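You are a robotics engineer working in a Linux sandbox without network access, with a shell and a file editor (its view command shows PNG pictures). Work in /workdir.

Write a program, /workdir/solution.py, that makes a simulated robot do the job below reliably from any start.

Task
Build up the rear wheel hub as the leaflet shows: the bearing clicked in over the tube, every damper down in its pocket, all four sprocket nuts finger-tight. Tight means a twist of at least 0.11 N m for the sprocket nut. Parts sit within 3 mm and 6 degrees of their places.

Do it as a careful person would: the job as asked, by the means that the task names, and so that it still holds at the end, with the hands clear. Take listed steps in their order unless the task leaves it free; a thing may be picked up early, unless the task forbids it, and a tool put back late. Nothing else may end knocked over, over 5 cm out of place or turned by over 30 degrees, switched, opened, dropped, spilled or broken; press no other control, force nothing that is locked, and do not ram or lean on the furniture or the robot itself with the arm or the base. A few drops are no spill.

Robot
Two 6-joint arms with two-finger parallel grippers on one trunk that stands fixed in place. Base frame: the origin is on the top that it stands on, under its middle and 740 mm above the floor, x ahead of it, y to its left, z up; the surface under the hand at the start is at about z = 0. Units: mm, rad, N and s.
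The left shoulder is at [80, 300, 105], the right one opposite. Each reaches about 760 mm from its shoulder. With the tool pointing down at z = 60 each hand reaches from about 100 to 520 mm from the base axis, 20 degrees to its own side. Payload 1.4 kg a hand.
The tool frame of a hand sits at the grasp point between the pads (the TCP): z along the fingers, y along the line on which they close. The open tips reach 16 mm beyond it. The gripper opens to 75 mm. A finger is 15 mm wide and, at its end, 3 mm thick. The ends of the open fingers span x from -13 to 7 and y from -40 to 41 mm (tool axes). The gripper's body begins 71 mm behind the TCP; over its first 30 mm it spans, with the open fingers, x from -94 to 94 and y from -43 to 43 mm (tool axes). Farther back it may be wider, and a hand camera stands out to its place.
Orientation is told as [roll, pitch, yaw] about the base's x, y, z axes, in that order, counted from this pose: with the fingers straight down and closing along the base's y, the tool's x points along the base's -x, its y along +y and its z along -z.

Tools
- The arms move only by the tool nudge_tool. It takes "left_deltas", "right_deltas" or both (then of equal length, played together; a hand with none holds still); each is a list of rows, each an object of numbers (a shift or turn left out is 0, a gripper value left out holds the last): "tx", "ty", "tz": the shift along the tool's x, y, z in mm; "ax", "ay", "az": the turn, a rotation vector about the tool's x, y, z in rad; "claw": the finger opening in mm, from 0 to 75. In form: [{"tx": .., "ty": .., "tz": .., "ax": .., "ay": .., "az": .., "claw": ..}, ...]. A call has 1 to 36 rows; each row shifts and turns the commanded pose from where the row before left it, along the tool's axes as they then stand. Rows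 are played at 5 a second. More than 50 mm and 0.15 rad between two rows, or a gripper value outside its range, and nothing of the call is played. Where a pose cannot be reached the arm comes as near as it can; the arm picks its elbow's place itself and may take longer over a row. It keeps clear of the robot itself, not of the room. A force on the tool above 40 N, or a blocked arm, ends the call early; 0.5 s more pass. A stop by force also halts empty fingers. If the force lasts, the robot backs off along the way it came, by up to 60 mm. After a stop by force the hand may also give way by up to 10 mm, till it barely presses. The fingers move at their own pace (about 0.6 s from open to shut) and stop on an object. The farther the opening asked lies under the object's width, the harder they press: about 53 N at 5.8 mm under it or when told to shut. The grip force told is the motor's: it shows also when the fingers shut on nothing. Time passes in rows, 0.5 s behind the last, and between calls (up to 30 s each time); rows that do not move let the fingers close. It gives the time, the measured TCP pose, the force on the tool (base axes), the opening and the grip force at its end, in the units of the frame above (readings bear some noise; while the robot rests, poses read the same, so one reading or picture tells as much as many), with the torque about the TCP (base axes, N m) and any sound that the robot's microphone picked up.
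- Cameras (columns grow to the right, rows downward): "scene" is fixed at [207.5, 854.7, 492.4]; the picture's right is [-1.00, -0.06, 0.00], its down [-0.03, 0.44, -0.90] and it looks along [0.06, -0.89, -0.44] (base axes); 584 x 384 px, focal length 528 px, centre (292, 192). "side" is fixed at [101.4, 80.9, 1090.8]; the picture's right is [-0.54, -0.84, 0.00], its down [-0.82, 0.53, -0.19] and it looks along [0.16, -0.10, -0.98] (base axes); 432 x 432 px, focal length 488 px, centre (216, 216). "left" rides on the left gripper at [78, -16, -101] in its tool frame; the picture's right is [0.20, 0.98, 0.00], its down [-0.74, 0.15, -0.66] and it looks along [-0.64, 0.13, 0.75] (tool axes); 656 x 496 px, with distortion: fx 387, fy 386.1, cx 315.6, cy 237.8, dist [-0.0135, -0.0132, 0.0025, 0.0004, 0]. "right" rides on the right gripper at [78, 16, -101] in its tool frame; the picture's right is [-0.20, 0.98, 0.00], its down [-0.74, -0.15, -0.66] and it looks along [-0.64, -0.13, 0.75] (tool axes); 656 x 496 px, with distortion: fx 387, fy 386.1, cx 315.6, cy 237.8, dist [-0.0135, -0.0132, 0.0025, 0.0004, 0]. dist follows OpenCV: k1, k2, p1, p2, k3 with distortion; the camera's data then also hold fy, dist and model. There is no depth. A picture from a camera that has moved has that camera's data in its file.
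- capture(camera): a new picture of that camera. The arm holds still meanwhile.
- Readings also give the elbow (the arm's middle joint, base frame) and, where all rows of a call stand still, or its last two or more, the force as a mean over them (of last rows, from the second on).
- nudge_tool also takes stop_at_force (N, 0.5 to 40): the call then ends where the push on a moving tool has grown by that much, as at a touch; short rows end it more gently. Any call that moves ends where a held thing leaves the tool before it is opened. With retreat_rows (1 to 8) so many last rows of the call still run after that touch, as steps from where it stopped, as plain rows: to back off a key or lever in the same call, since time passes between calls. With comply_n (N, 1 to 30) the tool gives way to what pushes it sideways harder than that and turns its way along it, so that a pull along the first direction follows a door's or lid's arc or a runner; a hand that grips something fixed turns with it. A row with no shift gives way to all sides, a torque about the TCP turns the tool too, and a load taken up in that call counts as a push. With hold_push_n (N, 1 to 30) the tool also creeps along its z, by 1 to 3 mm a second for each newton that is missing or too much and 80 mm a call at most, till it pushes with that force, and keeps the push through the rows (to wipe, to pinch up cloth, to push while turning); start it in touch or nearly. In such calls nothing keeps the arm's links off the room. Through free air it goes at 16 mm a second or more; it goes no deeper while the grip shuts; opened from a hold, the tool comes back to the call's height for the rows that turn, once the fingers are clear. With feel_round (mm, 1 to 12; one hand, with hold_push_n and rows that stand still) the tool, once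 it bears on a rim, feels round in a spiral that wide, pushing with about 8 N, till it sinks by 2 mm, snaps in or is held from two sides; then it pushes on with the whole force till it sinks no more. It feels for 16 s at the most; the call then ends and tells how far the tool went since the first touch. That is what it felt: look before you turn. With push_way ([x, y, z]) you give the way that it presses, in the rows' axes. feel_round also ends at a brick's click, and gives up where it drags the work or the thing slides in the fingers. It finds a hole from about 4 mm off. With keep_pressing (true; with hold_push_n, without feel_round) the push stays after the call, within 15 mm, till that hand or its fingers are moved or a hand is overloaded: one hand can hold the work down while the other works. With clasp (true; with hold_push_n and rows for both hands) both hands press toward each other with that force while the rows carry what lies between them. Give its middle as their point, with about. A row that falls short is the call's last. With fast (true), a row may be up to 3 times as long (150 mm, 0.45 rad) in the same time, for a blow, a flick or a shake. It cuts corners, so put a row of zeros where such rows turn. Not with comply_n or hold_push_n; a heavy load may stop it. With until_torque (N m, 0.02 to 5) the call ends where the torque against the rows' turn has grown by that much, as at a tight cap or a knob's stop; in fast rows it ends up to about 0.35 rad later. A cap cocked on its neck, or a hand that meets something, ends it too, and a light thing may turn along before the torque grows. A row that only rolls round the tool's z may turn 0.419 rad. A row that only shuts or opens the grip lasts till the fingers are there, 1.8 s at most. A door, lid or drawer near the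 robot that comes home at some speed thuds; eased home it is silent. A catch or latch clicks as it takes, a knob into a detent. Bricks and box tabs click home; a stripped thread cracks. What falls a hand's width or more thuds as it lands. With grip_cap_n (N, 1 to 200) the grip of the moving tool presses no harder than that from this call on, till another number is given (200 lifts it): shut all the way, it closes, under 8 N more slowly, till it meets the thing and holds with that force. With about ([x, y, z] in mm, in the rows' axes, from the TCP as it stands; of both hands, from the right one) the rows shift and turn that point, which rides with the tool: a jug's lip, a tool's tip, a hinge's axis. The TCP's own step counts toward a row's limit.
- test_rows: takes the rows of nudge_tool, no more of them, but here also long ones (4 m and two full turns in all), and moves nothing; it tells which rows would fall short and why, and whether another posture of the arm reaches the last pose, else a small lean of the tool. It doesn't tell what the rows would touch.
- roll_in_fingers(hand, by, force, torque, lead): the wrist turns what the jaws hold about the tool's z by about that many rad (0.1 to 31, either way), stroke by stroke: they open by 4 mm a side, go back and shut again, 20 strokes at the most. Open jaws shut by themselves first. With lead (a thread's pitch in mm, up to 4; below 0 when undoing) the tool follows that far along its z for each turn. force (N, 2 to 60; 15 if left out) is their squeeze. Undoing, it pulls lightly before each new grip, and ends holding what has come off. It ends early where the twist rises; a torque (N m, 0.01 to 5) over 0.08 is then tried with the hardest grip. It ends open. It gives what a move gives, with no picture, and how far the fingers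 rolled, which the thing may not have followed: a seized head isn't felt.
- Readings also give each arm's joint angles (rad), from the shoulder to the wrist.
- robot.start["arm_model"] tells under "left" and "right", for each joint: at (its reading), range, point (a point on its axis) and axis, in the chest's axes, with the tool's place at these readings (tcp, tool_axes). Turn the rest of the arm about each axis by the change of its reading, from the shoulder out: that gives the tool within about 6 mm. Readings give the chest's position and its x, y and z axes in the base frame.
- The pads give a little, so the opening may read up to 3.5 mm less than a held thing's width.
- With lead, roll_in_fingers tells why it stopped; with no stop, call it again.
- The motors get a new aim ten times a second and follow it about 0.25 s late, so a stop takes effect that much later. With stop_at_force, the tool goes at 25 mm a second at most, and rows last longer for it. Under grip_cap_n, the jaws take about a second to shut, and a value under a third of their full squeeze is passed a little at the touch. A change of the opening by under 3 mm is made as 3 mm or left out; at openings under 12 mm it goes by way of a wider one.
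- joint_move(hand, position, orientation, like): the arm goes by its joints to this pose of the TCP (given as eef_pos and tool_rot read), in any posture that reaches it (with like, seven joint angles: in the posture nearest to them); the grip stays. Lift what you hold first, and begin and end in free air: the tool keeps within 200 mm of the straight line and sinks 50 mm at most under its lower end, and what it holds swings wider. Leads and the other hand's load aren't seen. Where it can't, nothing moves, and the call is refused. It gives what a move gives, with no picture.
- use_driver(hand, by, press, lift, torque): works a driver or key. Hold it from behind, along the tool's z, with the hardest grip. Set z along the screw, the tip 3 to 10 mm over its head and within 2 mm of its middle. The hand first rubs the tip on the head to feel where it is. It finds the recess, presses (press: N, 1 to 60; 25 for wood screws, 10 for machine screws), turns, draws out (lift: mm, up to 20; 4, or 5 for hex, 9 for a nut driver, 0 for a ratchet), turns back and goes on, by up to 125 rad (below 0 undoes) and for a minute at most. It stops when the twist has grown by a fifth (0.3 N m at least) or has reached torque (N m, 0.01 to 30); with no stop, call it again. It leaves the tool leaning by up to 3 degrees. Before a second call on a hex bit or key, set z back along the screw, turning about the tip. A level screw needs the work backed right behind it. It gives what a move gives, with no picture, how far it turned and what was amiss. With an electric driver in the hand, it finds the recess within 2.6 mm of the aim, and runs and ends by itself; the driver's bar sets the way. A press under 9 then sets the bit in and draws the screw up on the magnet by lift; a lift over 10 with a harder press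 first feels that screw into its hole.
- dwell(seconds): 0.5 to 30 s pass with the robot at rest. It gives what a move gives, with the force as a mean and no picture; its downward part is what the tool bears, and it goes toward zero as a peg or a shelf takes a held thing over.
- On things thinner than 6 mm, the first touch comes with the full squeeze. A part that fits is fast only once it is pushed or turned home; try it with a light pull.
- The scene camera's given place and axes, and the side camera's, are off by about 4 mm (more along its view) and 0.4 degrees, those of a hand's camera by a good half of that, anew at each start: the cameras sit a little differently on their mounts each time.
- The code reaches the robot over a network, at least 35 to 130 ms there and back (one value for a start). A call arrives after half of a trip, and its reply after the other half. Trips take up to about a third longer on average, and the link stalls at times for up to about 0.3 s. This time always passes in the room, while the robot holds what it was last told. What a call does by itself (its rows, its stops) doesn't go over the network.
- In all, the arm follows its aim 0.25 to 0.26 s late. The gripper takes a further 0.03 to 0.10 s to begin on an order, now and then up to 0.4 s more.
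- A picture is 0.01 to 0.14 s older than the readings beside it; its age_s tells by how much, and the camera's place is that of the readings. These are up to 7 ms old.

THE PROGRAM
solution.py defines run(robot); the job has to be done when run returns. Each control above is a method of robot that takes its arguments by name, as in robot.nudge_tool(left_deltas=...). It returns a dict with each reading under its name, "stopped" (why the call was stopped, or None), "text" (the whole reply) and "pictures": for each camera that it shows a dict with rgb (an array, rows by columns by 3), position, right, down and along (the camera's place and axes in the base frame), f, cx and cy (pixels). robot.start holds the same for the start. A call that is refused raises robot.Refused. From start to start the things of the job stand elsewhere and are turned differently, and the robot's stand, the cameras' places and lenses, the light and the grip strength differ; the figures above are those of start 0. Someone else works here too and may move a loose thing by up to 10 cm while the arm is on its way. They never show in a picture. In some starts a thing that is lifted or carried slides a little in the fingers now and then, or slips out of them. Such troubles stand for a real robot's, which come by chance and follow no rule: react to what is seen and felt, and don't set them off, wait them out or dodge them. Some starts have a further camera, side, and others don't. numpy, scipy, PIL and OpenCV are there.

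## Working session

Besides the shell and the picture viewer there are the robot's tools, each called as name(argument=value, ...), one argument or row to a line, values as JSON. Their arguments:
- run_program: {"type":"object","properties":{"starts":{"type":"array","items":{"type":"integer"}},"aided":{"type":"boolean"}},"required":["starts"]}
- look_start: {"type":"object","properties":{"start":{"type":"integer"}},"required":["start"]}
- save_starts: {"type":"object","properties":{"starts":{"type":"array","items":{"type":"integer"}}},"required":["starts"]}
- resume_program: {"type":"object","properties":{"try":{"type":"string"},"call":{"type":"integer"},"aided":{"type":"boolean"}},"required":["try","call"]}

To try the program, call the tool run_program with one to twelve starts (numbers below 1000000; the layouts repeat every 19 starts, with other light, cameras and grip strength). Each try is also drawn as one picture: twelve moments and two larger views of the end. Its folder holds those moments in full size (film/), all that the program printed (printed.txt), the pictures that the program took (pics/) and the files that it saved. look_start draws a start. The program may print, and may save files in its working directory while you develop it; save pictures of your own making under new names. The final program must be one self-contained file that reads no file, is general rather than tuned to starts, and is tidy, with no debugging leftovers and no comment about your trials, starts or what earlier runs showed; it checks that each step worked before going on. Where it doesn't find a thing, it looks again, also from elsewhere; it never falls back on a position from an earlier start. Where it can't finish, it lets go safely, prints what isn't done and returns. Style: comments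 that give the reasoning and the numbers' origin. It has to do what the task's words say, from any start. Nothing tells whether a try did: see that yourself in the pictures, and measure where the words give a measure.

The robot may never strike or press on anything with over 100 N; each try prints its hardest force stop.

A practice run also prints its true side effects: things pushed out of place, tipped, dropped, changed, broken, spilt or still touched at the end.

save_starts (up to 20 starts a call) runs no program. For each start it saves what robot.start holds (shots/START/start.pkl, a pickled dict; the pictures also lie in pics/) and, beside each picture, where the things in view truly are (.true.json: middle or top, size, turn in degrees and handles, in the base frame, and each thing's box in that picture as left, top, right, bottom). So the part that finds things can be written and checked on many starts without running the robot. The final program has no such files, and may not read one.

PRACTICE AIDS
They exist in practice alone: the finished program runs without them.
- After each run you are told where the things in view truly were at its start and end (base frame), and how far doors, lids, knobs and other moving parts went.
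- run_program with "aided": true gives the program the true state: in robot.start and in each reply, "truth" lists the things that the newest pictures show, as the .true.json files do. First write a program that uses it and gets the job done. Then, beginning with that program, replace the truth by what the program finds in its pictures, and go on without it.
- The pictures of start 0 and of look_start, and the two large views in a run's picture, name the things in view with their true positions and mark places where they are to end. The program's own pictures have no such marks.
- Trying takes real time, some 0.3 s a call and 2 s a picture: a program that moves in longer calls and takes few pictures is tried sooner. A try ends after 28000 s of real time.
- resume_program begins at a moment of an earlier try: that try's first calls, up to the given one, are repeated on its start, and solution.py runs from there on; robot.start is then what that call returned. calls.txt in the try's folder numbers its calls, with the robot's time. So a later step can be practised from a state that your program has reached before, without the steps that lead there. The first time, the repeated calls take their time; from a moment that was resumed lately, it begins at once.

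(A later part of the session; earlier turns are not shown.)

```bash
cd /workdir && cat src/65_plans.py src/60_room.py
```

```text
# ---------------------------------------------------------------- how to hold a part, and where it goes

class Grip:
    """A way to hold a part, in the part's frame.

    The fingers close on point, along the y axis turned by yaw, and their tips reach overlap beyond it.
    The tool leans by lean about that closing line. slack is how much wider than width they come down.
    endwise: the fingers close along the z axis instead, on the ends of a part that lies on its side.
    """

    def __init__(self, point, yaw, overlap, lean, width, slack=12.0, cost=0.0, endwise=0):
        self.lean, self.width, self.opening = lean * DEG, width, min(width + slack, OPEN)
        facing = turn(Z, yaw * DEG) @ turn(X, endwise * 90 * DEG)
        self.closing = facing[:3, 1]
        self.cost = cost + (lean / 16) ** 2
        # The pad's middle moves toward -x as the fin widens.
        self.pad = np.array([0.5 - 0.3 * overlap, 0, TIP - overlap])
        self.tool = shift(*point) @ facing @ TOOL_DOWN @ turn(Y, self.lean) @ shift(*-self.pad)

    def as_held(self, hold):
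        """The grip as it has turned out."""
        grip = copy.copy(self)
        grip.tool = inverse(hold)
        return grip


def leans(most, step=8):
    return range(-most, most + 1, step)


def damper_grips(height, overlap, leans):
    """Across one block from its inner face to its rim, or along it from the slot to its end."""
    across = [Grip((37.9, 12.8 * side, height), 103 * side + half, overlap, lean, 31.7)
              for side in (1, -1) for half in (0, 180) for lean in leans]
    along = [Grip((41.5, 21.5 * side, height), half, overlap, lean, 31.0, 7.0, 1.5)
             for side in (1, -1) for half in (0, 180) for lean in leans]
    return across + along


# Grips that leave a part's lower end free to enter its seat.
FINE_GRIPS = {
    TUBE: [Grip((0, 0, 38), 0, 5, lean, 19.0) for lean in leans(24)],
    BEARING: [Grip((0, 0, 10), 0, 2.5, lean, 36.6) for lean in leans(16)],
    DAMPER: damper_grips(15, 4, leans(24)),
    CARRIER: [Grip((0, 0, 30), 0, 4, lean, 50.0) for lean in leans(16, 4)],
    # Through two neighbouring lightening holes, whose nearest edges are 44.6 mm apart; less deep where it lies flat.
    SPROCKET: [Grip((24.05, 24.05, 3), 45 + half, overlap, lean, 48.0, 15.0, cost)
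               for overlap, cost in ((2.5, 0), (1.3, 6)) for half in (0, 180) for lean in leans(8, 4)],
    # Leaning back brings the wrist over the nut, so that it can turn farther at a long reach.
    NUT: [Grip((0, 0, 8.5), 0, 4, lean, 12.8) for lean in range(-20, 1, 4)],
    COLLAR: [Grip((0, 0, 20), 0, 4, lean, 21.7) for lean in leans(24)],
}
# Grips from any side, to shift a part or to stand it up.
ANY_LEAN = range(-180, 180, 6)
ROUGH_GRIPS = {
    TUBE: [Grip((0, 0, 28), 0, 3.5, lean, 19.0) for lean in ANY_LEAN],
    BEARING: [Grip((0, 0, 6), 0, 2.5, lean, 36.6) for lean in ANY_LEAN],
    DAMPER: damper_grips(11, 4, ANY_LEAN),
    # The pads may meet a nut's flats (12.8) or its flange (17). Close by the board's edge it is taken by its very top.
    NUT: [Grip((0, 0, 3.5 if abs(lean) > 125 else height), yaw, 2, lean, 15.5, slack, cost) for yaw in (0, 15, 30, 45)
          for height, slack, cost in ((7.5, 10, 0), (11, 5, 10)) for lean in ANY_LEAN],
    COLLAR: [Grip((0, 0, 14), 0, 3.5, lean, 21.7) for lean in ANY_LEAN],
}
# These only fetch a lying part out of a corner; they can't stand it up.
END_GRIPS = {kind: [Grip(kind.middle, 0, overlap, lean, kind.height, 7, 0, way) for way in (1, -1) for lean in leans(30, 6)]
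             for kind, overlap in ((NUT, -0.5), (COLLAR, 1.0), (TUBE, 1.0), (BEARING, 0.0))}
# From how many degrees of tilt a part that is let go rights itself: about half the angle at which it would tip.
RIGHTS_ITSELF = {TUBE: 10, COLLAR: 20, BEARING: 40, DAMPER: 30, NUT: 40}
HOVER = 42.0  # how far back along the tool a part is looked at before it is taken
OVER_MOUTH = 8.0  # how far above its seat's mouth a part has to go straight


def all_round(count):
    return turn(Z, np.arange(count) * 2 * np.pi / count)


def symmetries(kind):
    turns = all_round(kind.folds or 24)
    return np.vstack([turns, turns @ shift(z=kind.height) @ ON_HEAD]) if kind in (TUBE, BEARING, COLLAR) else turns


def fingertips_on(point, opening, halves=(0,)):
    return [Grip(point, half, 0, lean, opening, 0) for half in halves for lean in leans(12, 4)]


class Seat:
    """Where a kind of part goes, in the frame of the base that takes it.

    mouths:  its poses as it is about to enter; any free one will do. depth: how far it then goes down.
    stages:  how far the fingers are told to bring it, and how far it must then be seen to be in; step by step.
    twist:   by how many degrees it may be turned to find its way.
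    presses: ways to set the fingertips on its top.
    """

    def __init__(self, mouths, depth, stages, twist=0, presses=()):
        self.mouths, self.depth, self.stages, self.twist, self.presses = mouths, depth, stages, twist * DEG, presses
        self.entry, self.enough = stages[-1]


SEATS = {
    TUBE: Seat(shift(z=SEAT_FLOOR) @ all_round(24), 44.3, [(9, 6), (20, 14)], 18, fingertips_on((0, 0, 44), 12)),
    BEARING: Seat(shift(z=BOSS_TOP) @ all_round(24), 9.7, [(8, 3)], 18, fingertips_on((0, 0, 12), 24)),
    DAMPER: Seat(shift(z=HUB_HEIGHT) @ all_round(4), 22, [(8.5, 6)], 2, fingertips_on((39, 0, 20), 26, (0, 180))),
    CARRIER: Seat(shift(z=POCKET_FLOOR + 20) @ all_round(4), 14, [(6, 2.6), (15, 11)], 3, fingertips_on((0, 0, CARRIER_BOSS), 38)),
    SPROCKET: Seat(shift(z=STUD_TOP) @ all_round(4), STUD_TOP - CARRIER_DISC, [(6, 2.6), (17, 13)], 1.5, fingertips_on((0, 0, 6), 60)),
    NUT: Seat(shift(*STUDS.T) @ shift(z=STUD_TOP), STUD_TOP - SPROCKET_TOP, [(8.5, 2.4)]),
    COLLAR: Seat(shift(z=CARRIER_BOSS + 0.2) @ all_round(24), 12.2, [(8, 5), (12.5, 8.5)], 18, fingertips_on((0, 0, 24), 13)),
}
TURN_STEPS = np.arange(120) * 3 * DEG


def able_turns(arm, grip, pose, heights, room):
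    """For each of TURN_STEPS, whether the arm can hold a nut turned clockwise by it from a pose."""
    tools = shift(z=np.array(heights)[:, None]) @ pose @ turn(Z, -TURN_STEPS) @ grip.tool
    return joint_room(arm.joints_for(tools)).min(0) > room


class Plan:
    """An arm takes a part with a grip, and brings it to end: a mouth in the base's frame, or a pose on the table."""

    def __init__(self, cost, part, arm, grip, symmetry, end, seats):
        self.cost, self.part, self.arm, self.grip, self.symmetry, self.end, self.seats = cost, part, arm, grip, symmetry, end, seats
        self.seat, self.origin = SEATS[part.kind], part.pose @ symmetry

    def ending(self, cost, end, seats):
        plan = copy.copy(self)
        plan.cost, plan.end, plan.seats = cost, end, seats
        return plan


def cheapest(plans):
    return min((plan for plan in plans if np.isfinite(plan.cost)), key=lambda plan: plan.cost, default=None)


class Planner:
    def __init__(self, room, arms):
        self.room, self.arms = room, arms
        self.failures = Counter()  # by arm and grip, so that another is tried

    def ease(self, arm, stages, opening, part):
        """A cost for passing through tool poses (stages, options): infinite if out of reach or too near a thing."""
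        costs = np.full(stages.shape[1], np.inf)
        # Steeper than 70 degrees the gripper's body would meet the table anyway.
        able = np.flatnonzero(stages[0, :, 2, 2] < -0.34)
        if len(able):
            q = arm.joints_for(stages[:, able])
            room = arm.leeway(q).min(0)
            able, q, room = able[room > 0.04], q[:, room > 0.04], room[room > 0.04]
        if len(able):
            gaps = self.room.clearance(arm, q, opening, [part])
            cost = 0.1 / room + 2 / np.maximum(gaps[0], 0.1) + 8 / np.maximum(gaps[-1], 0.1) + 0.05 * q[0, :, 5] ** 2
            costs[able] = np.where(gaps.min(0) > 0.8, cost, np.inf)
        return costs

    def taking(self, arm, grip, poses, part):
        tools = poses @ grip.tool
        costs = self.ease(arm, tools @ shift(z=[[0], [-12], [-HOVER]]), grip.opening, part)
        # Fingers that close on a slope shove the part before they hold it.
        return costs + 3 * tools[:, 2, 1] ** 2 + 2 * tools[:, 2, 0] ** 2 + 1.5 * self.failures[arm, grip]

    def seating(self, arm, grip, part):
        """The easiest free mouth for a part that is held so: (cost, its pose in the base's frame)."""
        seat, base, strokes = SEATS[part.kind], self.room.base.pose, 0.0
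        filled = [thing.middle[:2] for thing in self.room.assembly if thing.kind is part.kind]
        mouths = np.array([mouth for mouth in seat.mouths if all(
            np.linalg.norm(apply(base @ mouth, part.kind.middle)[:2] - other) > 20 for other in filled)])
        if part.kind is NUT:
            # A nut starts where the longest clockwise stroke does.
            able = np.array([able_turns(arm, grip, base @ mouth, (-seat.depth, OVER_MOUTH), 0.05) for mouth in mouths])
            steps = np.arange(len(TURN_STEPS))
            runs = np.cumprod(able[:, (steps[:, None] + steps) % len(steps)], axis=2).sum(2)
            mouths = mouths @ turn(Z, -TURN_STEPS[runs.argmax(1)] - 9 * DEG)
            spans = runs.max(1) * TURN_STEPS[1]
            strokes = np.where(spans > 90 * DEG, 16 / np.maximum(spans, 1) - 4, np.inf)
        deepest = seat.depth if part.kind is NUT else seat.enough
        tools = shift(z=[[-deepest], [OVER_MOUTH]]) @ base @ mouths @ grip.tool
        costs = self.ease(arm, tools, grip.width + 5, part) + grip.cost + strokes
        return costs.min(), mouths[costs.argmin()]

    def direct(self, part):
        """The best plan that brings a part to its seat in one go, or None."""
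        plans, turns = [], symmetries(part.kind)
        for arm in self.arms:
            for grip in FINE_GRIPS[part.kind]:
                cost, mouth = self.seating(arm, grip, part)
                if np.isfinite(cost):
                    costs = self.taking(arm, grip, part.pose @ turns, part) + cost
                    plans.append(Plan(costs.min(), part, arm, grip, turns[costs.argmin()], mouth, True))
        return cheapest(plans)

    def relayed(self, part):
        """The best plan that puts a part down elsewhere, more upright or within reach of the other arm, or None."""
        turns = symmetries(part.kind)
        for grips in (FINE_GRIPS[part.kind] + ROUGH_GRIPS.get(part.kind, []), END_GRIPS.get(part.kind, [])):
            takes = []
            for arm in self.arms:
                own = []
                for grip in grips:
                    costs = self.taking(arm, grip, part.pose @ turns, part)
                    own.append(Plan(costs.min() + 0.15 * grip.cost, part, arm, grip, turns[costs.argmin()], None, False))
                takes += [plan for plan in sorted(own, key=lambda plan: plan.cost)[:4] if np.isfinite(plan.cost)]
            plan = self.putting(part, takes)
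            if plan:
                return plan
        return None

    def free_spots(self, part):
        """Level places between the arms with room for a hand around the part, the roomiest first."""
        spots, board = np.array([[x, y, 0.0] for x in range(150, 461, 20) for y in range(-260, 341, 20)]), self.room.board
        radius = np.linalg.norm(part.kind.points[:, :2] - part.kind.middle[:2], axis=1).max()
        outside = beyond_board(board, spots)
        spots[:, 2] = np.where(outside < 0, BOARD_TOP, 0)
        free = np.minimum(self.room.gaps(spots + [0, 0, 8], [part, board], -100), np.abs(outside) + 18) - radius
        merit = np.minimum(free, 45) - 0.08 * np.max([np.linalg.norm(spots - arm_base(side), axis=1) for side in (1, -1)], 0)
        chosen = []
        for spot in spots[[k for k in np.argsort(-merit) if free[k] > (26 if part.kind in RESTS else 8)]]:
            if all(np.linalg.norm(spot - other) > 50 for other in chosen):
                chosen.append(spot)
        return chosen[:8]

    def putting(self, part, takes):
        """The best of these ways to take a part, with the place to put it down from which it gets on best."""
        kind, yaws, options = part.kind, all_round(24), []
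        seatings = [(self.seating(arm, grip, part)[0], arm, grip) for arm in self.arms for grip in FINE_GRIPS[kind]]
        seatings = [one for one in sorted(seatings, key=lambda one: one[0])[:8] if np.isfinite(one[0])]
        # A part that can't be brought upright at once is laid on its side, and stood up in a second go.
        tilts = [*range(0, RIGHTS_ITSELF.get(kind, 0) + 1, 10), *([90, 100] if kind in RESTS else [])]
        for spot in self.free_spots(part) if takes else []:
            upright = np.array([set_on(kind, yaw, *spot) for yaw in yaws])
            onward = np.min([self.taking(arm, grip, upright, part) + cost for cost, arm, grip in seatings] + [np.full(24, 30.0)], 0)
            if kind.folds != 1:
                onward[:] = np.sort(onward)[4]
            for take in takes:
                ways = [(tilt, turn(take.grip.closing, -np.sign(take.grip.lean) * tilt * DEG)) for tilt in tilts]
                # The last resort is to shift it as it lies.
                for tilt, attitude in (ways if take.grip.closing[2] ** 2 < 0.5 else []) + [(130, turn(rotvec(take.origin)))]:
                    ends = yaws @ set_on(kind, attitude, 0, 0, 0)
                    ends[:, :3, 3] += spot
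                    costs = self.ease(take.arm, shift(z=[[0.5], [25]]) @ ends @ take.grip.tool, take.grip.opening, part) + onward
                    if np.isfinite(costs.min()):
                        options.append((costs + take.cost + tilt / 5, ends, take))
                        break
        if not options:
            return None
        costs, ends, take = min(options, key=lambda option: option[0].min())
        extra = self.raising(part, ends) if tilt_of(ends[0]) > 60 * DEG else 0
        return take.ending(costs.min(), ends[(costs + extra).argmin()], False)

    def raising(self, part, poses):
        """For each of these poses on its side, the cost of taking a part so aslant that it can be stood up."""
        turned = (poses[:, None] @ symmetries(part.kind)).reshape(-1, 4, 4)
        grips = [grip for grip in ROUGH_GRIPS[part.kind] if 50 * DEG < abs(grip.lean) < 62 * DEG]
        costs = np.array([self.taking(arm, grip, turned, part) for arm in self.arms for grip in grips])
        return np.minimum(costs.min(0).reshape(len(poses), -1).min(1), 30)

    def pressing(self, plan):
        """The easiest way to set the fingertips on a part that is home. Its end is that pose of the part."""
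        part, plans = plan.part, []
        homes = shift(z=-plan.seat.depth) @ plan.end @ all_round(part.kind.folds or 24)
        for arm in self.arms:
            for grip in plan.seat.presses:
                costs = self.ease(arm, shift(z=[[4], [22]]) @ self.room.base.pose @ homes @ grip.tool, grip.opening, part)
                # A leaning fingertip touches with a corner, off the part's middle.
                cost = costs.min() + 8 * grip.cost + (arm is not plan.arm) + self.failures[arm, grip]
                plans.append(Plan(cost, part, arm, grip, np.eye(4), homes[costs.argmin()], True))
        return cheapest(plans)
# ---------------------------------------------------------------- keeping clear of things

FAR = 45.0  # gaps beyond this aren't told apart
TRAVEL_GAP = 18.0  # the arm cuts corners and sags by about a centimetre
TRAVEL_FLOOR = 42.0  # with that gap, above the tallest loose part, wherever someone may have put it


class Room:
    """All that is known to stand on the table."""

    def __init__(self):
        self.things = [Thing(STAND, np.eye(4))]
        self.board = self.mat = None
        self.assembly = []  # the hub and what is on it, from below
        self.base = None  # the topmost big thing of the assembly, which takes the next part
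        self.chance = np.random.default_rng(0)

    def furnish(self, landmarks):
        """Takes in the big things, and what goes with them."""
        self.board, self.base = landmarks[BOARD], landmarks[HUB]
        square = turn(Z, yaw_of(self.board.pose))
        self.mat = Thing(MAT, shift(*place(self.base.pose)[:2]) @ square)
        bars = Thing(BARS, shift(*place(landmarks[SPROCKET].pose)[:2], BOARD_TOP) @ square)
        self.things += [*landmarks.values(), self.mat, bars, Thing(SURROUNDINGS, self.board.pose)]
        self.assembly.append(self.base)

    def besides(self, *these):
        return [thing for thing in self.things if thing not in these]

    def loose(self, *kinds):
        return [thing for thing in self.besides(*self.assembly) if thing.kind in kinds]

    def move_assembly(self, pose):
        change = rigid(pose @ inverse(self.base.pose))
        for thing in self.assembly:
            thing.pose = change @ thing.pose

    def gaps(self, points, without=(), floor=0.0):
        flat = points.reshape(-1, 3)
        gaps = np.minimum(flat[:, 2] - floor, 2 * FAR)
        for thing in self.besides(*without):
            corners = apply(thing.pose, thing.kind.points)
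            near = np.flatnonzero(((flat > corners.min(0) - 2 * FAR) & (flat < corners.max(0) + 2 * FAR)).all(1))
            local = apply(inverse(thing.pose), flat[near])
            for solid in thing.kind.bulk:
                close = np.linalg.norm(local - solid.middle, axis=1) - solid.radius < gaps[near]
                gaps[near[close]] = np.minimum(gaps[near[close]], solid.distance(local[close]))
        return gaps.reshape(points.shape[:-1])

    def clearance(self, arm, q, opening, without=(), load=None, floor=0.0):
        """The least gap of the hand, the forearm and a load's points, for each set of joint angles."""
        points = hand_points(arm.side, opening)
        # The form is known less well far from the tips: 4 mm less at 100 mm.
        radii = 0.04 * (TIP - points[:, 2])
        points, radii = np.vstack([points, [-WRIST_TO_TCP[0], 0, -120]]), np.r_[radii, 36]
        if load is not None:
            points, radii = np.vstack([points, load]), np.r_[radii, np.zeros(len(load))]
        shoulder, elbow, pitch, wrist = np.moveaxis(arm.links(q)[..., None, :], -3, 0)
        points = apply(arm.tool_at(q), points)
        gaps = self.gaps(np.concatenate([points, elbow, (elbow + pitch) / 2, pitch, wrist], -2), without, floor)
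        # The robot stops its hand 76 mm from the upper arm's middle line.
        along = np.clip(((points - shoulder) * (elbow - shoulder)).sum(-1, keepdims=True) / UPPER_ARM ** 2, 0, 1)
        free = np.linalg.norm(points - shoulder - along * (elbow - shoulder), axis=-1).min(-1) - 80
        return np.minimum(np.minimum(gaps - np.r_[radii, 55, 45, 50, 55], FAR).min(-1), np.where(free > 0, FAR, free))

    def routes(self, arm, goal, opening):
        """Ways by the joints from the arm's present goal to another, the clear and short ones first."""
        load = apply(arm.hold, arm.held.kind.points) if arm.held else None
        start, tight = arm.goal, []
        ways = [[goal]] + [[lifted(start, up), lifted(goal, down), goal] for up, down in SWINGS]
        ways += [[lifted(start, 0.3), np.r_[start[0], HIGH, start[4:]], np.r_[goal[0], HIGH, goal[4:]], lifted(goal, 0.3), goal]]
        # Where those won't do, the joints take turns in a chance order, or make a detour.
        mixes = start + (goal - start) * self.chance.random((40, 2, 6)).round() + self.chance.normal(0, 0.12, (40, 1, 6))
        ways += [[lifted(start, 0.1), *lifted(np.clip(mix, LOWER + 0.1, UPPER - 0.1), 0.3), lifted(goal, 0.1), goal] for mix in mixes]
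        for corners in ways:
            path = np.vstack([start, arm.filled(corners, 14.0)])
            gaps = self.clearance(arm, path, opening, [arm.held], load)
            heights = self.clearance(arm, path, opening, self.things, load, TRAVEL_FLOOR)
            along = np.r_[0, np.cumsum(np.linalg.norm(np.diff(place(forward(arm.side, path)), axis=0), axis=1))]
            # Both ends may be tight, but the way has to open out from them.
            lack = max((np.minimum(np.minimum(has[0] + slope * along, has[-1] + slope * (along[-1] - along)) - 2, TRAVEL_GAP) - has).max()
                       for has, slope in ((gaps, 0.15), (heights, 0.3)))
            if lack <= 0:
                yield corners
            elif gaps.min() > min(gaps[0], gaps[-1], 8) - 2:
                tight.append((lack, len(tight), corners))
        yield from (corners for _, _, corners in sorted(tight))


SWINGS = sorted(((up, down) for up in (0, 0.12, 0.25, 0.45) for down in (0, 0.12, 0.25, 0.45) if up + down), key=sum)
HIGH = [-0.45, 1.8, 1.35]  # shoulder, elbow and wrist with the tips some 220 mm up
```

```bash
cd /workdir && cat src/40_arm.py src/10_frames.py
```

```text
# ---------------------------------------------------------------- the arms
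# The readings are some degrees and up to 20 mm off. An arm's errors are modelled as a shift and a turn of
# its base, an offset in each joint, sag under the links' weight, and a shift and a turn of the camera.
# All poses outside this class are true ones, in a frame in which the table is level at z = 0.

ERROR_SPREAD = np.repeat([0.02, 15.0, 0.05, 0.02, 0.006, 2.5], [3, 3, 6, 3, 3, 3])
ROW_SHIFT, ROW_TURN = 40.0, 0.14  # nudge_tool allows 50 mm and 0.15 rad in a row


class Trouble(Exception):
    """Something didn't go as planned; the step goes on from a new look."""


def step_pose(step):
    return moved(np.eye(4), step)


def weight_moments(q):
    """What the shoulder, the elbow and the wrist bear, in kg m, from rough guesses of the links' masses."""
    wrist = 0.016 + 0.16 * np.sin(q[..., 1:4].sum(-1))
    elbow = wrist + 0.4 * np.sin(q[..., 1] + q[..., 2] - FOREARM_BEND)
    return np.stack([elbow + 0.74 * np.sin(q[..., 1]), elbow, wrist], -1)


class Arm:
    def __init__(self, robot, name):
        self.robot, self.name, self.side = robot, name, 1 if name == "left" else -1
        self.take(robot.start)
        self.aim, self.trim, self.goal = self.told, np.zeros(6), self.joints
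        self.mount = inverse(self.told) @ camera_pose(robot.start["pictures"][name])
        self.fingers = inverse(self.mount)  # the tool's pose in the camera's frame
        self.errors = np.zeros(len(ERROR_SPREAD))
        self.held, self.hold = None, None  # the thing in the fingers, and its pose in the tool's frame
        self.heard_click = False
        self.barred = []  # joint angles that the robot wouldn't go to

    def take(self, reply):
        self.reply = reply
        self.told = shift(*reply[self.name + "_eef_pos"])
        self.told[:3, :3] = Rotation.from_euler("xyz", reply[self.name + "_tool_rot"]).as_matrix() @ TOOL_DOWN[:3, :3]
        self.joints = backward(self.side, self.told)
        self.opening, self.twist = reply[self.name + "_gripper_width"], reply[self.name + "_ft_torque"][2]

    # ---- the model

    def footing(self, errors):
        return shift(*arm_base(self.side)) @ step_pose(errors[:6]) @ shift(*-arm_base(self.side))

    @staticmethod
    def slack(q, errors):
        slack = np.zeros_like(q) + errors[6:12]
        slack[..., 1:4] += errors[12:15] * weight_moments(q)
        return slack

    def camera_at(self, q, errors=None):
        errors = self.errors if errors is None else errors
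        return self.footing(errors) @ forward(self.side, q + self.slack(q, errors)) @ step_pose(errors[15:]) @ self.mount

    def tool_at(self, q):
        return self.camera_at(q) @ self.fingers

    def links(self, q):
        return apply(self.footing(self.errors), arm_points(self.side, q + self.slack(q, self.errors)))

    def joints_for(self, tool):
        hand = step_pose(self.errors[15:]) @ self.mount @ self.fingers
        true = q = backward(self.side, inverse(self.footing(self.errors)) @ tool @ inverse(hand))
        for _ in range(3):
            q = true - self.slack(q, self.errors)
        # A stretched elbow stands for "out of reach", whatever its offset.
        q[..., 2] = np.where(true[..., 2] < LOWER[2] - 0.05, true[..., 2], q[..., 2])
        return q

    @property
    def tool(self):
        return self.tool_at(self.joints)

    @property
    def wanted(self):
        """The tool pose that the last move was meant to end in."""
        return self.tool_at(self.goal)

    @property
    def lag(self):
        """How far the tool stays above that pose, as it does when something holds it up."""
        return self.tool[2, 3] - self.wanted[2, 3]

    def leeway(self, q):
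        """The joints' room, but none near angles that are barred."""
        return joint_room(q) * (np.abs(q[..., None, :] - np.reshape(self.barred, (-1, 6))).max(-1) > 0.2).all(-1)

    # ---- moving

    def rows_to(self, path):
        poses = np.array([self.aim] + [moved(pose, self.trim) for pose in forward(self.side, path)])
        steps = inverse(poses[:-1]) @ poses[1:]
        values = np.c_[place(steps), rotvec(steps)].tolist()
        return [dict(zip(("tx", "ty", "tz", "ax", "ay", "az"), row)) for row in values], poses[1:]

    def filled(self, corners, step=ROW_SHIFT):
        """Joint angles from the present goal through the corners, a row apart."""
        path = [self.goal]
        for corner in corners:
            fine = np.linspace(path[-1], corner, 61)
            moves = difference(forward(self.side, fine[1:]), forward(self.side, fine[:-1]))
            size = np.maximum(np.linalg.norm(moves[:, :3], axis=1) / ROW_TURN, np.linalg.norm(moves[:, 3:], axis=1) / step)
            along = np.r_[0, np.cumsum(size + 1e-9)]
            marks = np.linspace(0, along[-1], int(along[-1]) + 2)[1:]
            path += list(np.stack([np.interp(marks, along, joint) for joint in fine.T], 1))
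        return np.array(path[1:])

    def play(self, path, claws=None, **options):
        """Plays one row for each set of joint angles. claws maps row numbers to openings.

        Returns False if it ended early at the torque asked for.
        """
        rows, poses = self.rows_to(path)
        for number, claw in (claws or {}).items():
            rows[number]["claw"] = float(np.clip(claw, 0, OPEN))
        for first in range(0, len(rows), 36):
            try:
                self.take(self.robot.nudge_tool(**{self.name + "_deltas": rows[first:first + 36]}, **options))
            except self.robot.Refused as refusal:
                raise Trouble(str(refusal))
            last = min(first + 36, len(rows)) - 1
            self.aim, self.goal = poses[last], path[last]
            self.heard_click |= "snap" in self.reply["text"]
            if self.reply["stopped"] or "out of reach" in self.reply["text"]:
                self.anchor()
                if "torque grew" in self.reply["text"]:
                    return False
                self.barred.append(self.joints)
                raise Trouble(self.reply["stopped"] or "the %s hand can't get there" % self.name)
        return True

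    def anchor(self):
        """After a stop, the robot's command lies about where the tool is."""
        self.aim, self.trim, self.goal = self.told, np.zeros(6), self.joints

    def can_play(self, path):
        """Asks the robot, which knows its own body better than the room's model does."""
        rows = self.rows_to(path[::-1][::len(path) // 37 + 1][::-1])[0]
        try:
            return "every row is in reach" in self.robot.test_rows(**{self.name + "_deltas": rows})["text"]
        except self.robot.Refused:
            return False

    def line(self, tool, step=15.0):
        """Joint angles along the straight way from the wanted pose to another."""
        start = self.wanted
        move = difference(tool, start)
        count = int(max(np.linalg.norm(move[:3]) / (0.9 * ROW_TURN), np.linalg.norm(move[3:]) / step)) + 1
        return self.joints_for(np.array([moved(start, move * (k + 1) / count) for k in range(count)]))

    def glide(self, tool, step=15.0, **options):
        self.play(self.line(tool, step), **options)

    def set_claw(self, opening, **options):
        self.play(np.array([self.goal] * 2), {0: opening}, **options)

    def back_off(self, tool):
        """Glides toward a pose as far as the joints allow, and gains what then lacks of its height by the shoulder."""
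        path = self.line(tool, 7.0)
        path = np.vstack([self.goal, path[np.cumprod(joint_room(path) > min(0.02, joint_room(self.goal))).astype(bool)]])
        swings = lifted(path[-1], np.arange(1, 16)[:, None] * 0.018)
        self.play(np.vstack([path, swings[self.tool_at(swings)[:, 2, 3] < tool[2, 3] + 3]])[int(len(path) > 1):])

    def find_command(self):
        """The robot's command is known only as a sum of steps. In free air the tool rests within 0.5 degrees and 4 mm of it."""
        off = difference(self.told, self.aim).reshape(2, 3)
        sizes = np.linalg.norm(off, axis=1) + 1e-9
        self.aim = moved(self.aim, (off * (1 - 0.7 * np.minimum([0.5 * DEG, 4.0] / sizes, 1))[:, None]).ravel())

    def take_up_lag(self):
        """Shifts the commands from now on by as much as the tool trails them in free air."""
        self.trim[3:] = place(self.aim) - place(self.told)

    def settle(self, within=0.8):
        """Trims the command until the tool is where it is wanted. The joints stick by up to a millimetre."""
        for _ in range(3):
            error = difference(forward(self.side, self.goal), self.told)
            if np.linalg.norm(error[3:5]) < within and abs(error[5]) < 2 * within:
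                return
            self.trim = self.trim + 0.7 * error
            self.play(self.goal[None])

    def look(self):
        picture = self.robot.capture(camera=self.name)["pictures"][self.name]
        self.told = camera_pose(picture) @ inverse(self.mount)
        self.joints = backward(self.side, self.told)
        return HandView(self, picture)


class HandView(View):
    def __init__(self, arm, picture):
        super().__init__(picture, None)
        self.arm, self.joints, self.picture = arm, arm.joints, picture
        self.finger_solids = finger_solids(arm.opening)
        self.behind([])

    def behind(self, things):
        """Brings the camera's pose up to date, and counts the fingers and these things as in the way."""
        self.pose = self.arm.camera_at(self.joints)
        self.tool = self.pose @ self.arm.fingers
        self.hide_behind([(self.finger_solids, self.tool)] + [(thing.kind.screen, thing.pose) for thing in things])
        self.seams = np.vstack([np.zeros((0, 2, 3))] + [apply(thing.pose, thing.kind.seams) for thing in things])
        return self

    def taken_from(self, joints):
        """The view as it would be from other joint angles, for telling what it would show."""
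        other = copy.copy(self)
        other.joints = joints
        return other


class Calibration:
    """Both arms' errors, from sightings of things that stand level at a known height."""

    def __init__(self, arms):
        self.arms, self.sightings = arms, []

    def add(self, view, landmark, fit, blur=1.0):
        # What the model leaves unexplained: about 0.1 degrees and 0.4 mm at the tool, times blur.
        lever = np.eye(6)
        lever[3:, :3] = np.cross(np.eye(3), place(fit.pose) - place(view.tool)).T
        noise = lever @ np.diag(np.repeat([0.1 * DEG * blur, 0.4 * blur], 3) ** 2) @ lever.T
        weight = np.linalg.solve(np.eye(6) + fit.information @ noise, fit.information)
        root = np.linalg.cholesky((weight + weight.T) / 2 + 1e-8 * np.eye(6)).T
        self.sightings.append((view.arm, view.joints, landmark, inverse(view.pose) @ fit.pose, root))

    def solve(self):
        """Also shifts and turns the landmarks on their levels. Returns each sighting's misfit."""
        arms, joints, marks, seen, roots = zip(*self.sightings)
        joints, seen, roots = np.array(joints), np.array(seen), np.array(roots)
        landmarks, count = list(dict.fromkeys(marks)), len(ERROR_SPREAD)
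        which, starts = np.array([landmarks.index(mark) for mark in marks]), np.array([mark.pose for mark in landmarks])
        owned = [np.array([owner is arm for owner in arms]) for arm in self.arms]
        spread = np.r_[ERROR_SPREAD, ERROR_SPREAD, np.tile([50.0, 50.0, 0.5], len(landmarks))]

        def landmark_poses(values):
            x, y, yaw = values[2 * count:].reshape(-1, 3).T
            return shift(x, y) @ starts @ turn(Z, yaw)

        def misfits(values):
            cameras = np.zeros_like(seen)
            for k, (arm, own) in enumerate(zip(self.arms, owned)):
                if own.any():
                    cameras[own] = arm.camera_at(joints[own], values[k * count:(k + 1) * count])
            return np.einsum("nij,nj->ni", roots, difference(cameras @ seen, landmark_poses(values)[which]))

        values = np.r_[self.arms[0].errors, self.arms[1].errors, np.zeros(3 * len(landmarks))]
        for _ in range(6):
            errors = misfits(values)
            rates = np.stack([(misfits(values + 1e-3 * step) - errors) / 1e-3 for step in np.diag(spread)], -1)
            # Cauchy weights, so that a false sighting or a thing that was moved does no harm.
            sizes = (errors ** 2).sum(1)
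            weights = 1 / np.sqrt(1 + sizes / max(12.0, np.median(sizes)))
            rates, errors = (rates * weights[:, None, None]).reshape(-1, len(values)), (errors * weights[:, None]).ravel()
            values -= spread * np.linalg.solve(rates.T @ rates + np.eye(len(values)), rates.T @ errors + values / spread)
        for k, arm in enumerate(self.arms):
            arm.errors = values[k * count:(k + 1) * count]
        for landmark, pose in zip(landmarks, landmark_poses(values)):
            landmark.pose = pose
        return np.linalg.norm(misfits(values), axis=1)
import copy
from collections import Counter
from itertools import islice

import cv2
import numpy as np
from scipy.spatial import ConvexHull
from scipy.spatial.transform import Rotation

X, Y, Z = np.eye(3)
DEG = np.pi / 180


# ---------------------------------------------------------------- poses
# A pose is a 4 x 4 matrix in mm. All of these also take stacks of them.

def shift(x=0.0, y=0.0, z=0.0):
    x, y, z = np.broadcast_arrays(x, y, z)
    pose = np.zeros(x.shape + (4, 4)) + np.eye(4)
    pose[..., :3, 3] = np.stack([x, y, z], -1)
    return pose


def turn(axis, angle=1.0):
    """The turn by the rotation vector axis * angle."""
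    vector = np.asarray(axis, float) * np.asarray(angle, float)[..., None]
    pose = np.zeros(vector.shape[:-1] + (4, 4)) + np.eye(4)
    pose[..., :3, :3] = Rotation.from_rotvec(vector.reshape(-1, 3)).as_matrix().reshape(vector.shape + (3,))
    return pose


def inverse(pose):
    back = np.zeros_like(pose) + np.eye(4)
    back[..., :3, :3] = np.swapaxes(pose[..., :3, :3], -1, -2)
    back[..., :3, 3] = -np.einsum("...ij,...i->...j", pose[..., :3, :3], pose[..., :3, 3])
    return back


def apply(pose, points):
    points = np.asarray(points, float)
    if pose.ndim == 2:
        return points @ pose[:3, :3].T + pose[:3, 3]
    return points @ np.swapaxes(pose[..., :3, :3], -1, -2) + pose[..., None, :3, 3]


def place(pose):
    return pose[..., :3, 3]


def rotvec(pose):
    matrices = pose[..., :3, :3]
    return Rotation.from_matrix(matrices.reshape(-1, 3, 3)).as_rotvec().reshape(matrices.shape[:-1])


def rigid(pose):
    """The pose rid of rounding errors, which would grow threefold with each use of inverse in a loop."""
    return shift(*place(pose)) @ turn(rotvec(pose))


def moved(pose, step):
    """The pose turned about its own origin by step[:3] and shifted by step[3:], both in world axes."""
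    result = turn(step[:3]) @ pose
    result[:3, 3] = place(pose) + step[3:]
    return result


def about(point, turning):
    """A turn about the origin, made about a point instead."""
    return shift(*point) @ turning @ shift(*-point)


def difference(pose, other):
    """The step that moves other to pose."""
    return np.concatenate([rotvec(pose @ inverse(other)), place(pose) - place(other)], -1)


def unit(vectors):
    return vectors / (np.linalg.norm(vectors, axis=-1, keepdims=True) + 1e-12)


def tilt_of(pose):
    return np.arccos(np.clip(pose[..., 2, 2], -1, 1))


def yaw_of(pose):
    return np.arctan2(pose[..., 1, 0] - pose[..., 0, 1], pose[..., 0, 0] + pose[..., 1, 1])


def wrap(angle, period=2 * np.pi):
    return (angle + period / 2) % period - period / 2


# ---------------------------------------------------------------- kinematics
# Lengths and limits are those of robot.start["arm_model"]. Six angles serve both arms:
# base yaw, shoulder, elbow, wrist pitch, wrist sway (0 = straight) and roll.

UPPER_ARM, FOREARM, FOREARM_BEND, WRIST_LINK = 264.0, 252.24, 0.2402, 74.1
SHOULDER_OUT, WRIST_TO_TCP = 20.0, np.array([44.0, 0.0, 166.2])
LOWER = np.array([-2.58, -1.535, 0.42, -1.535, -1.535, -2.059])  # the elbow is kept from stretching out
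UPPER = np.array([2.58, 2.059, 3.054, 1.535, 1.535, 2.059])
TOOL_DOWN = np.diag([-1.0, 1.0, -1.0, 1.0])


def arm_base(side):
    return np.array([60.0, 300.0 * side, 105.0])


def arm_points(side, q):
    """The shoulder, the elbow, the wrist's pitch joint and the wrist's middle."""
    upper, fore, wrist = q[..., 1], q[..., 1] + q[..., 2] - FOREARM_BEND, q[..., 1:4].sum(-1)
    angles = np.stack([0 * upper + np.pi / 2, upper, fore, wrist], -1)
    lengths = np.array([SHOULDER_OUT, UPPER_ARM, FOREARM, WRIST_LINK])
    out, up = np.cumsum(lengths * np.sin(angles), -1), np.cumsum(lengths * np.cos(angles), -1)
    return arm_base(side) + np.stack([out * np.cos(q[..., :1]), out * np.sin(q[..., :1]), up], -1)


def forward(side, q):
    pose = turn(Z, q[..., 0]) @ turn(Y, q[..., 1:4].sum(-1) - np.pi) @ turn(X, q[..., 4]) @ turn(Z, q[..., 5])
    pose = pose @ TOOL_DOWN
    pose[..., :3, 3] = arm_points(side, q)[..., 3, :] + pose[..., :3, :3] @ WRIST_TO_TCP
    return pose


def backward(side, pose):
    """The joint angles for a tool pose. Out of reach the elbow comes out stretched, which LOWER rules out."""
    wrist = place(pose) - pose[..., :3, :3] @ WRIST_TO_TCP - arm_base(side)
    yaw = np.arctan2(wrist[..., 1], wrist[..., 0])
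    rest = turn(Z, -yaw) @ pose @ TOOL_DOWN
    sway = -np.arcsin(np.clip(rest[..., 1, 2], -1, 1))
    pitch = np.arctan2(rest[..., 0, 2], rest[..., 2, 2]) + np.pi
    roll = np.arctan2(rest[..., 1, 0], rest[..., 1, 1])
    out = np.hypot(wrist[..., 0], wrist[..., 1]) - SHOULDER_OUT - WRIST_LINK * np.sin(pitch)
    up = wrist[..., 2] - WRIST_LINK * np.cos(pitch)
    bend = np.arccos(np.clip((out ** 2 + up ** 2 - UPPER_ARM ** 2 - FOREARM ** 2) / (2 * UPPER_ARM * FOREARM), -1, 1))
    shoulder = np.arctan2(out, up) - np.arctan2(FOREARM * np.sin(bend), UPPER_ARM + FOREARM * np.cos(bend))
    elbow = bend + FOREARM_BEND
    return np.stack([yaw, shoulder, elbow, pitch - shoulder - elbow, sway, roll], -1)


def lifted(q, angle):
    """The arm swung up about its shoulder. That works where the wrist's limit keeps a level hand from rising."""
    return np.maximum(q - angle * np.eye(6)[1], [-9, -1.0, -9, -9, -9, -9])


def joint_room(q):
    """How far the nearest joint is from its limit, in rad; below zero the pose can't be reached."""
    return np.minimum(q - LOWER, UPPER - q).min(-1)
```

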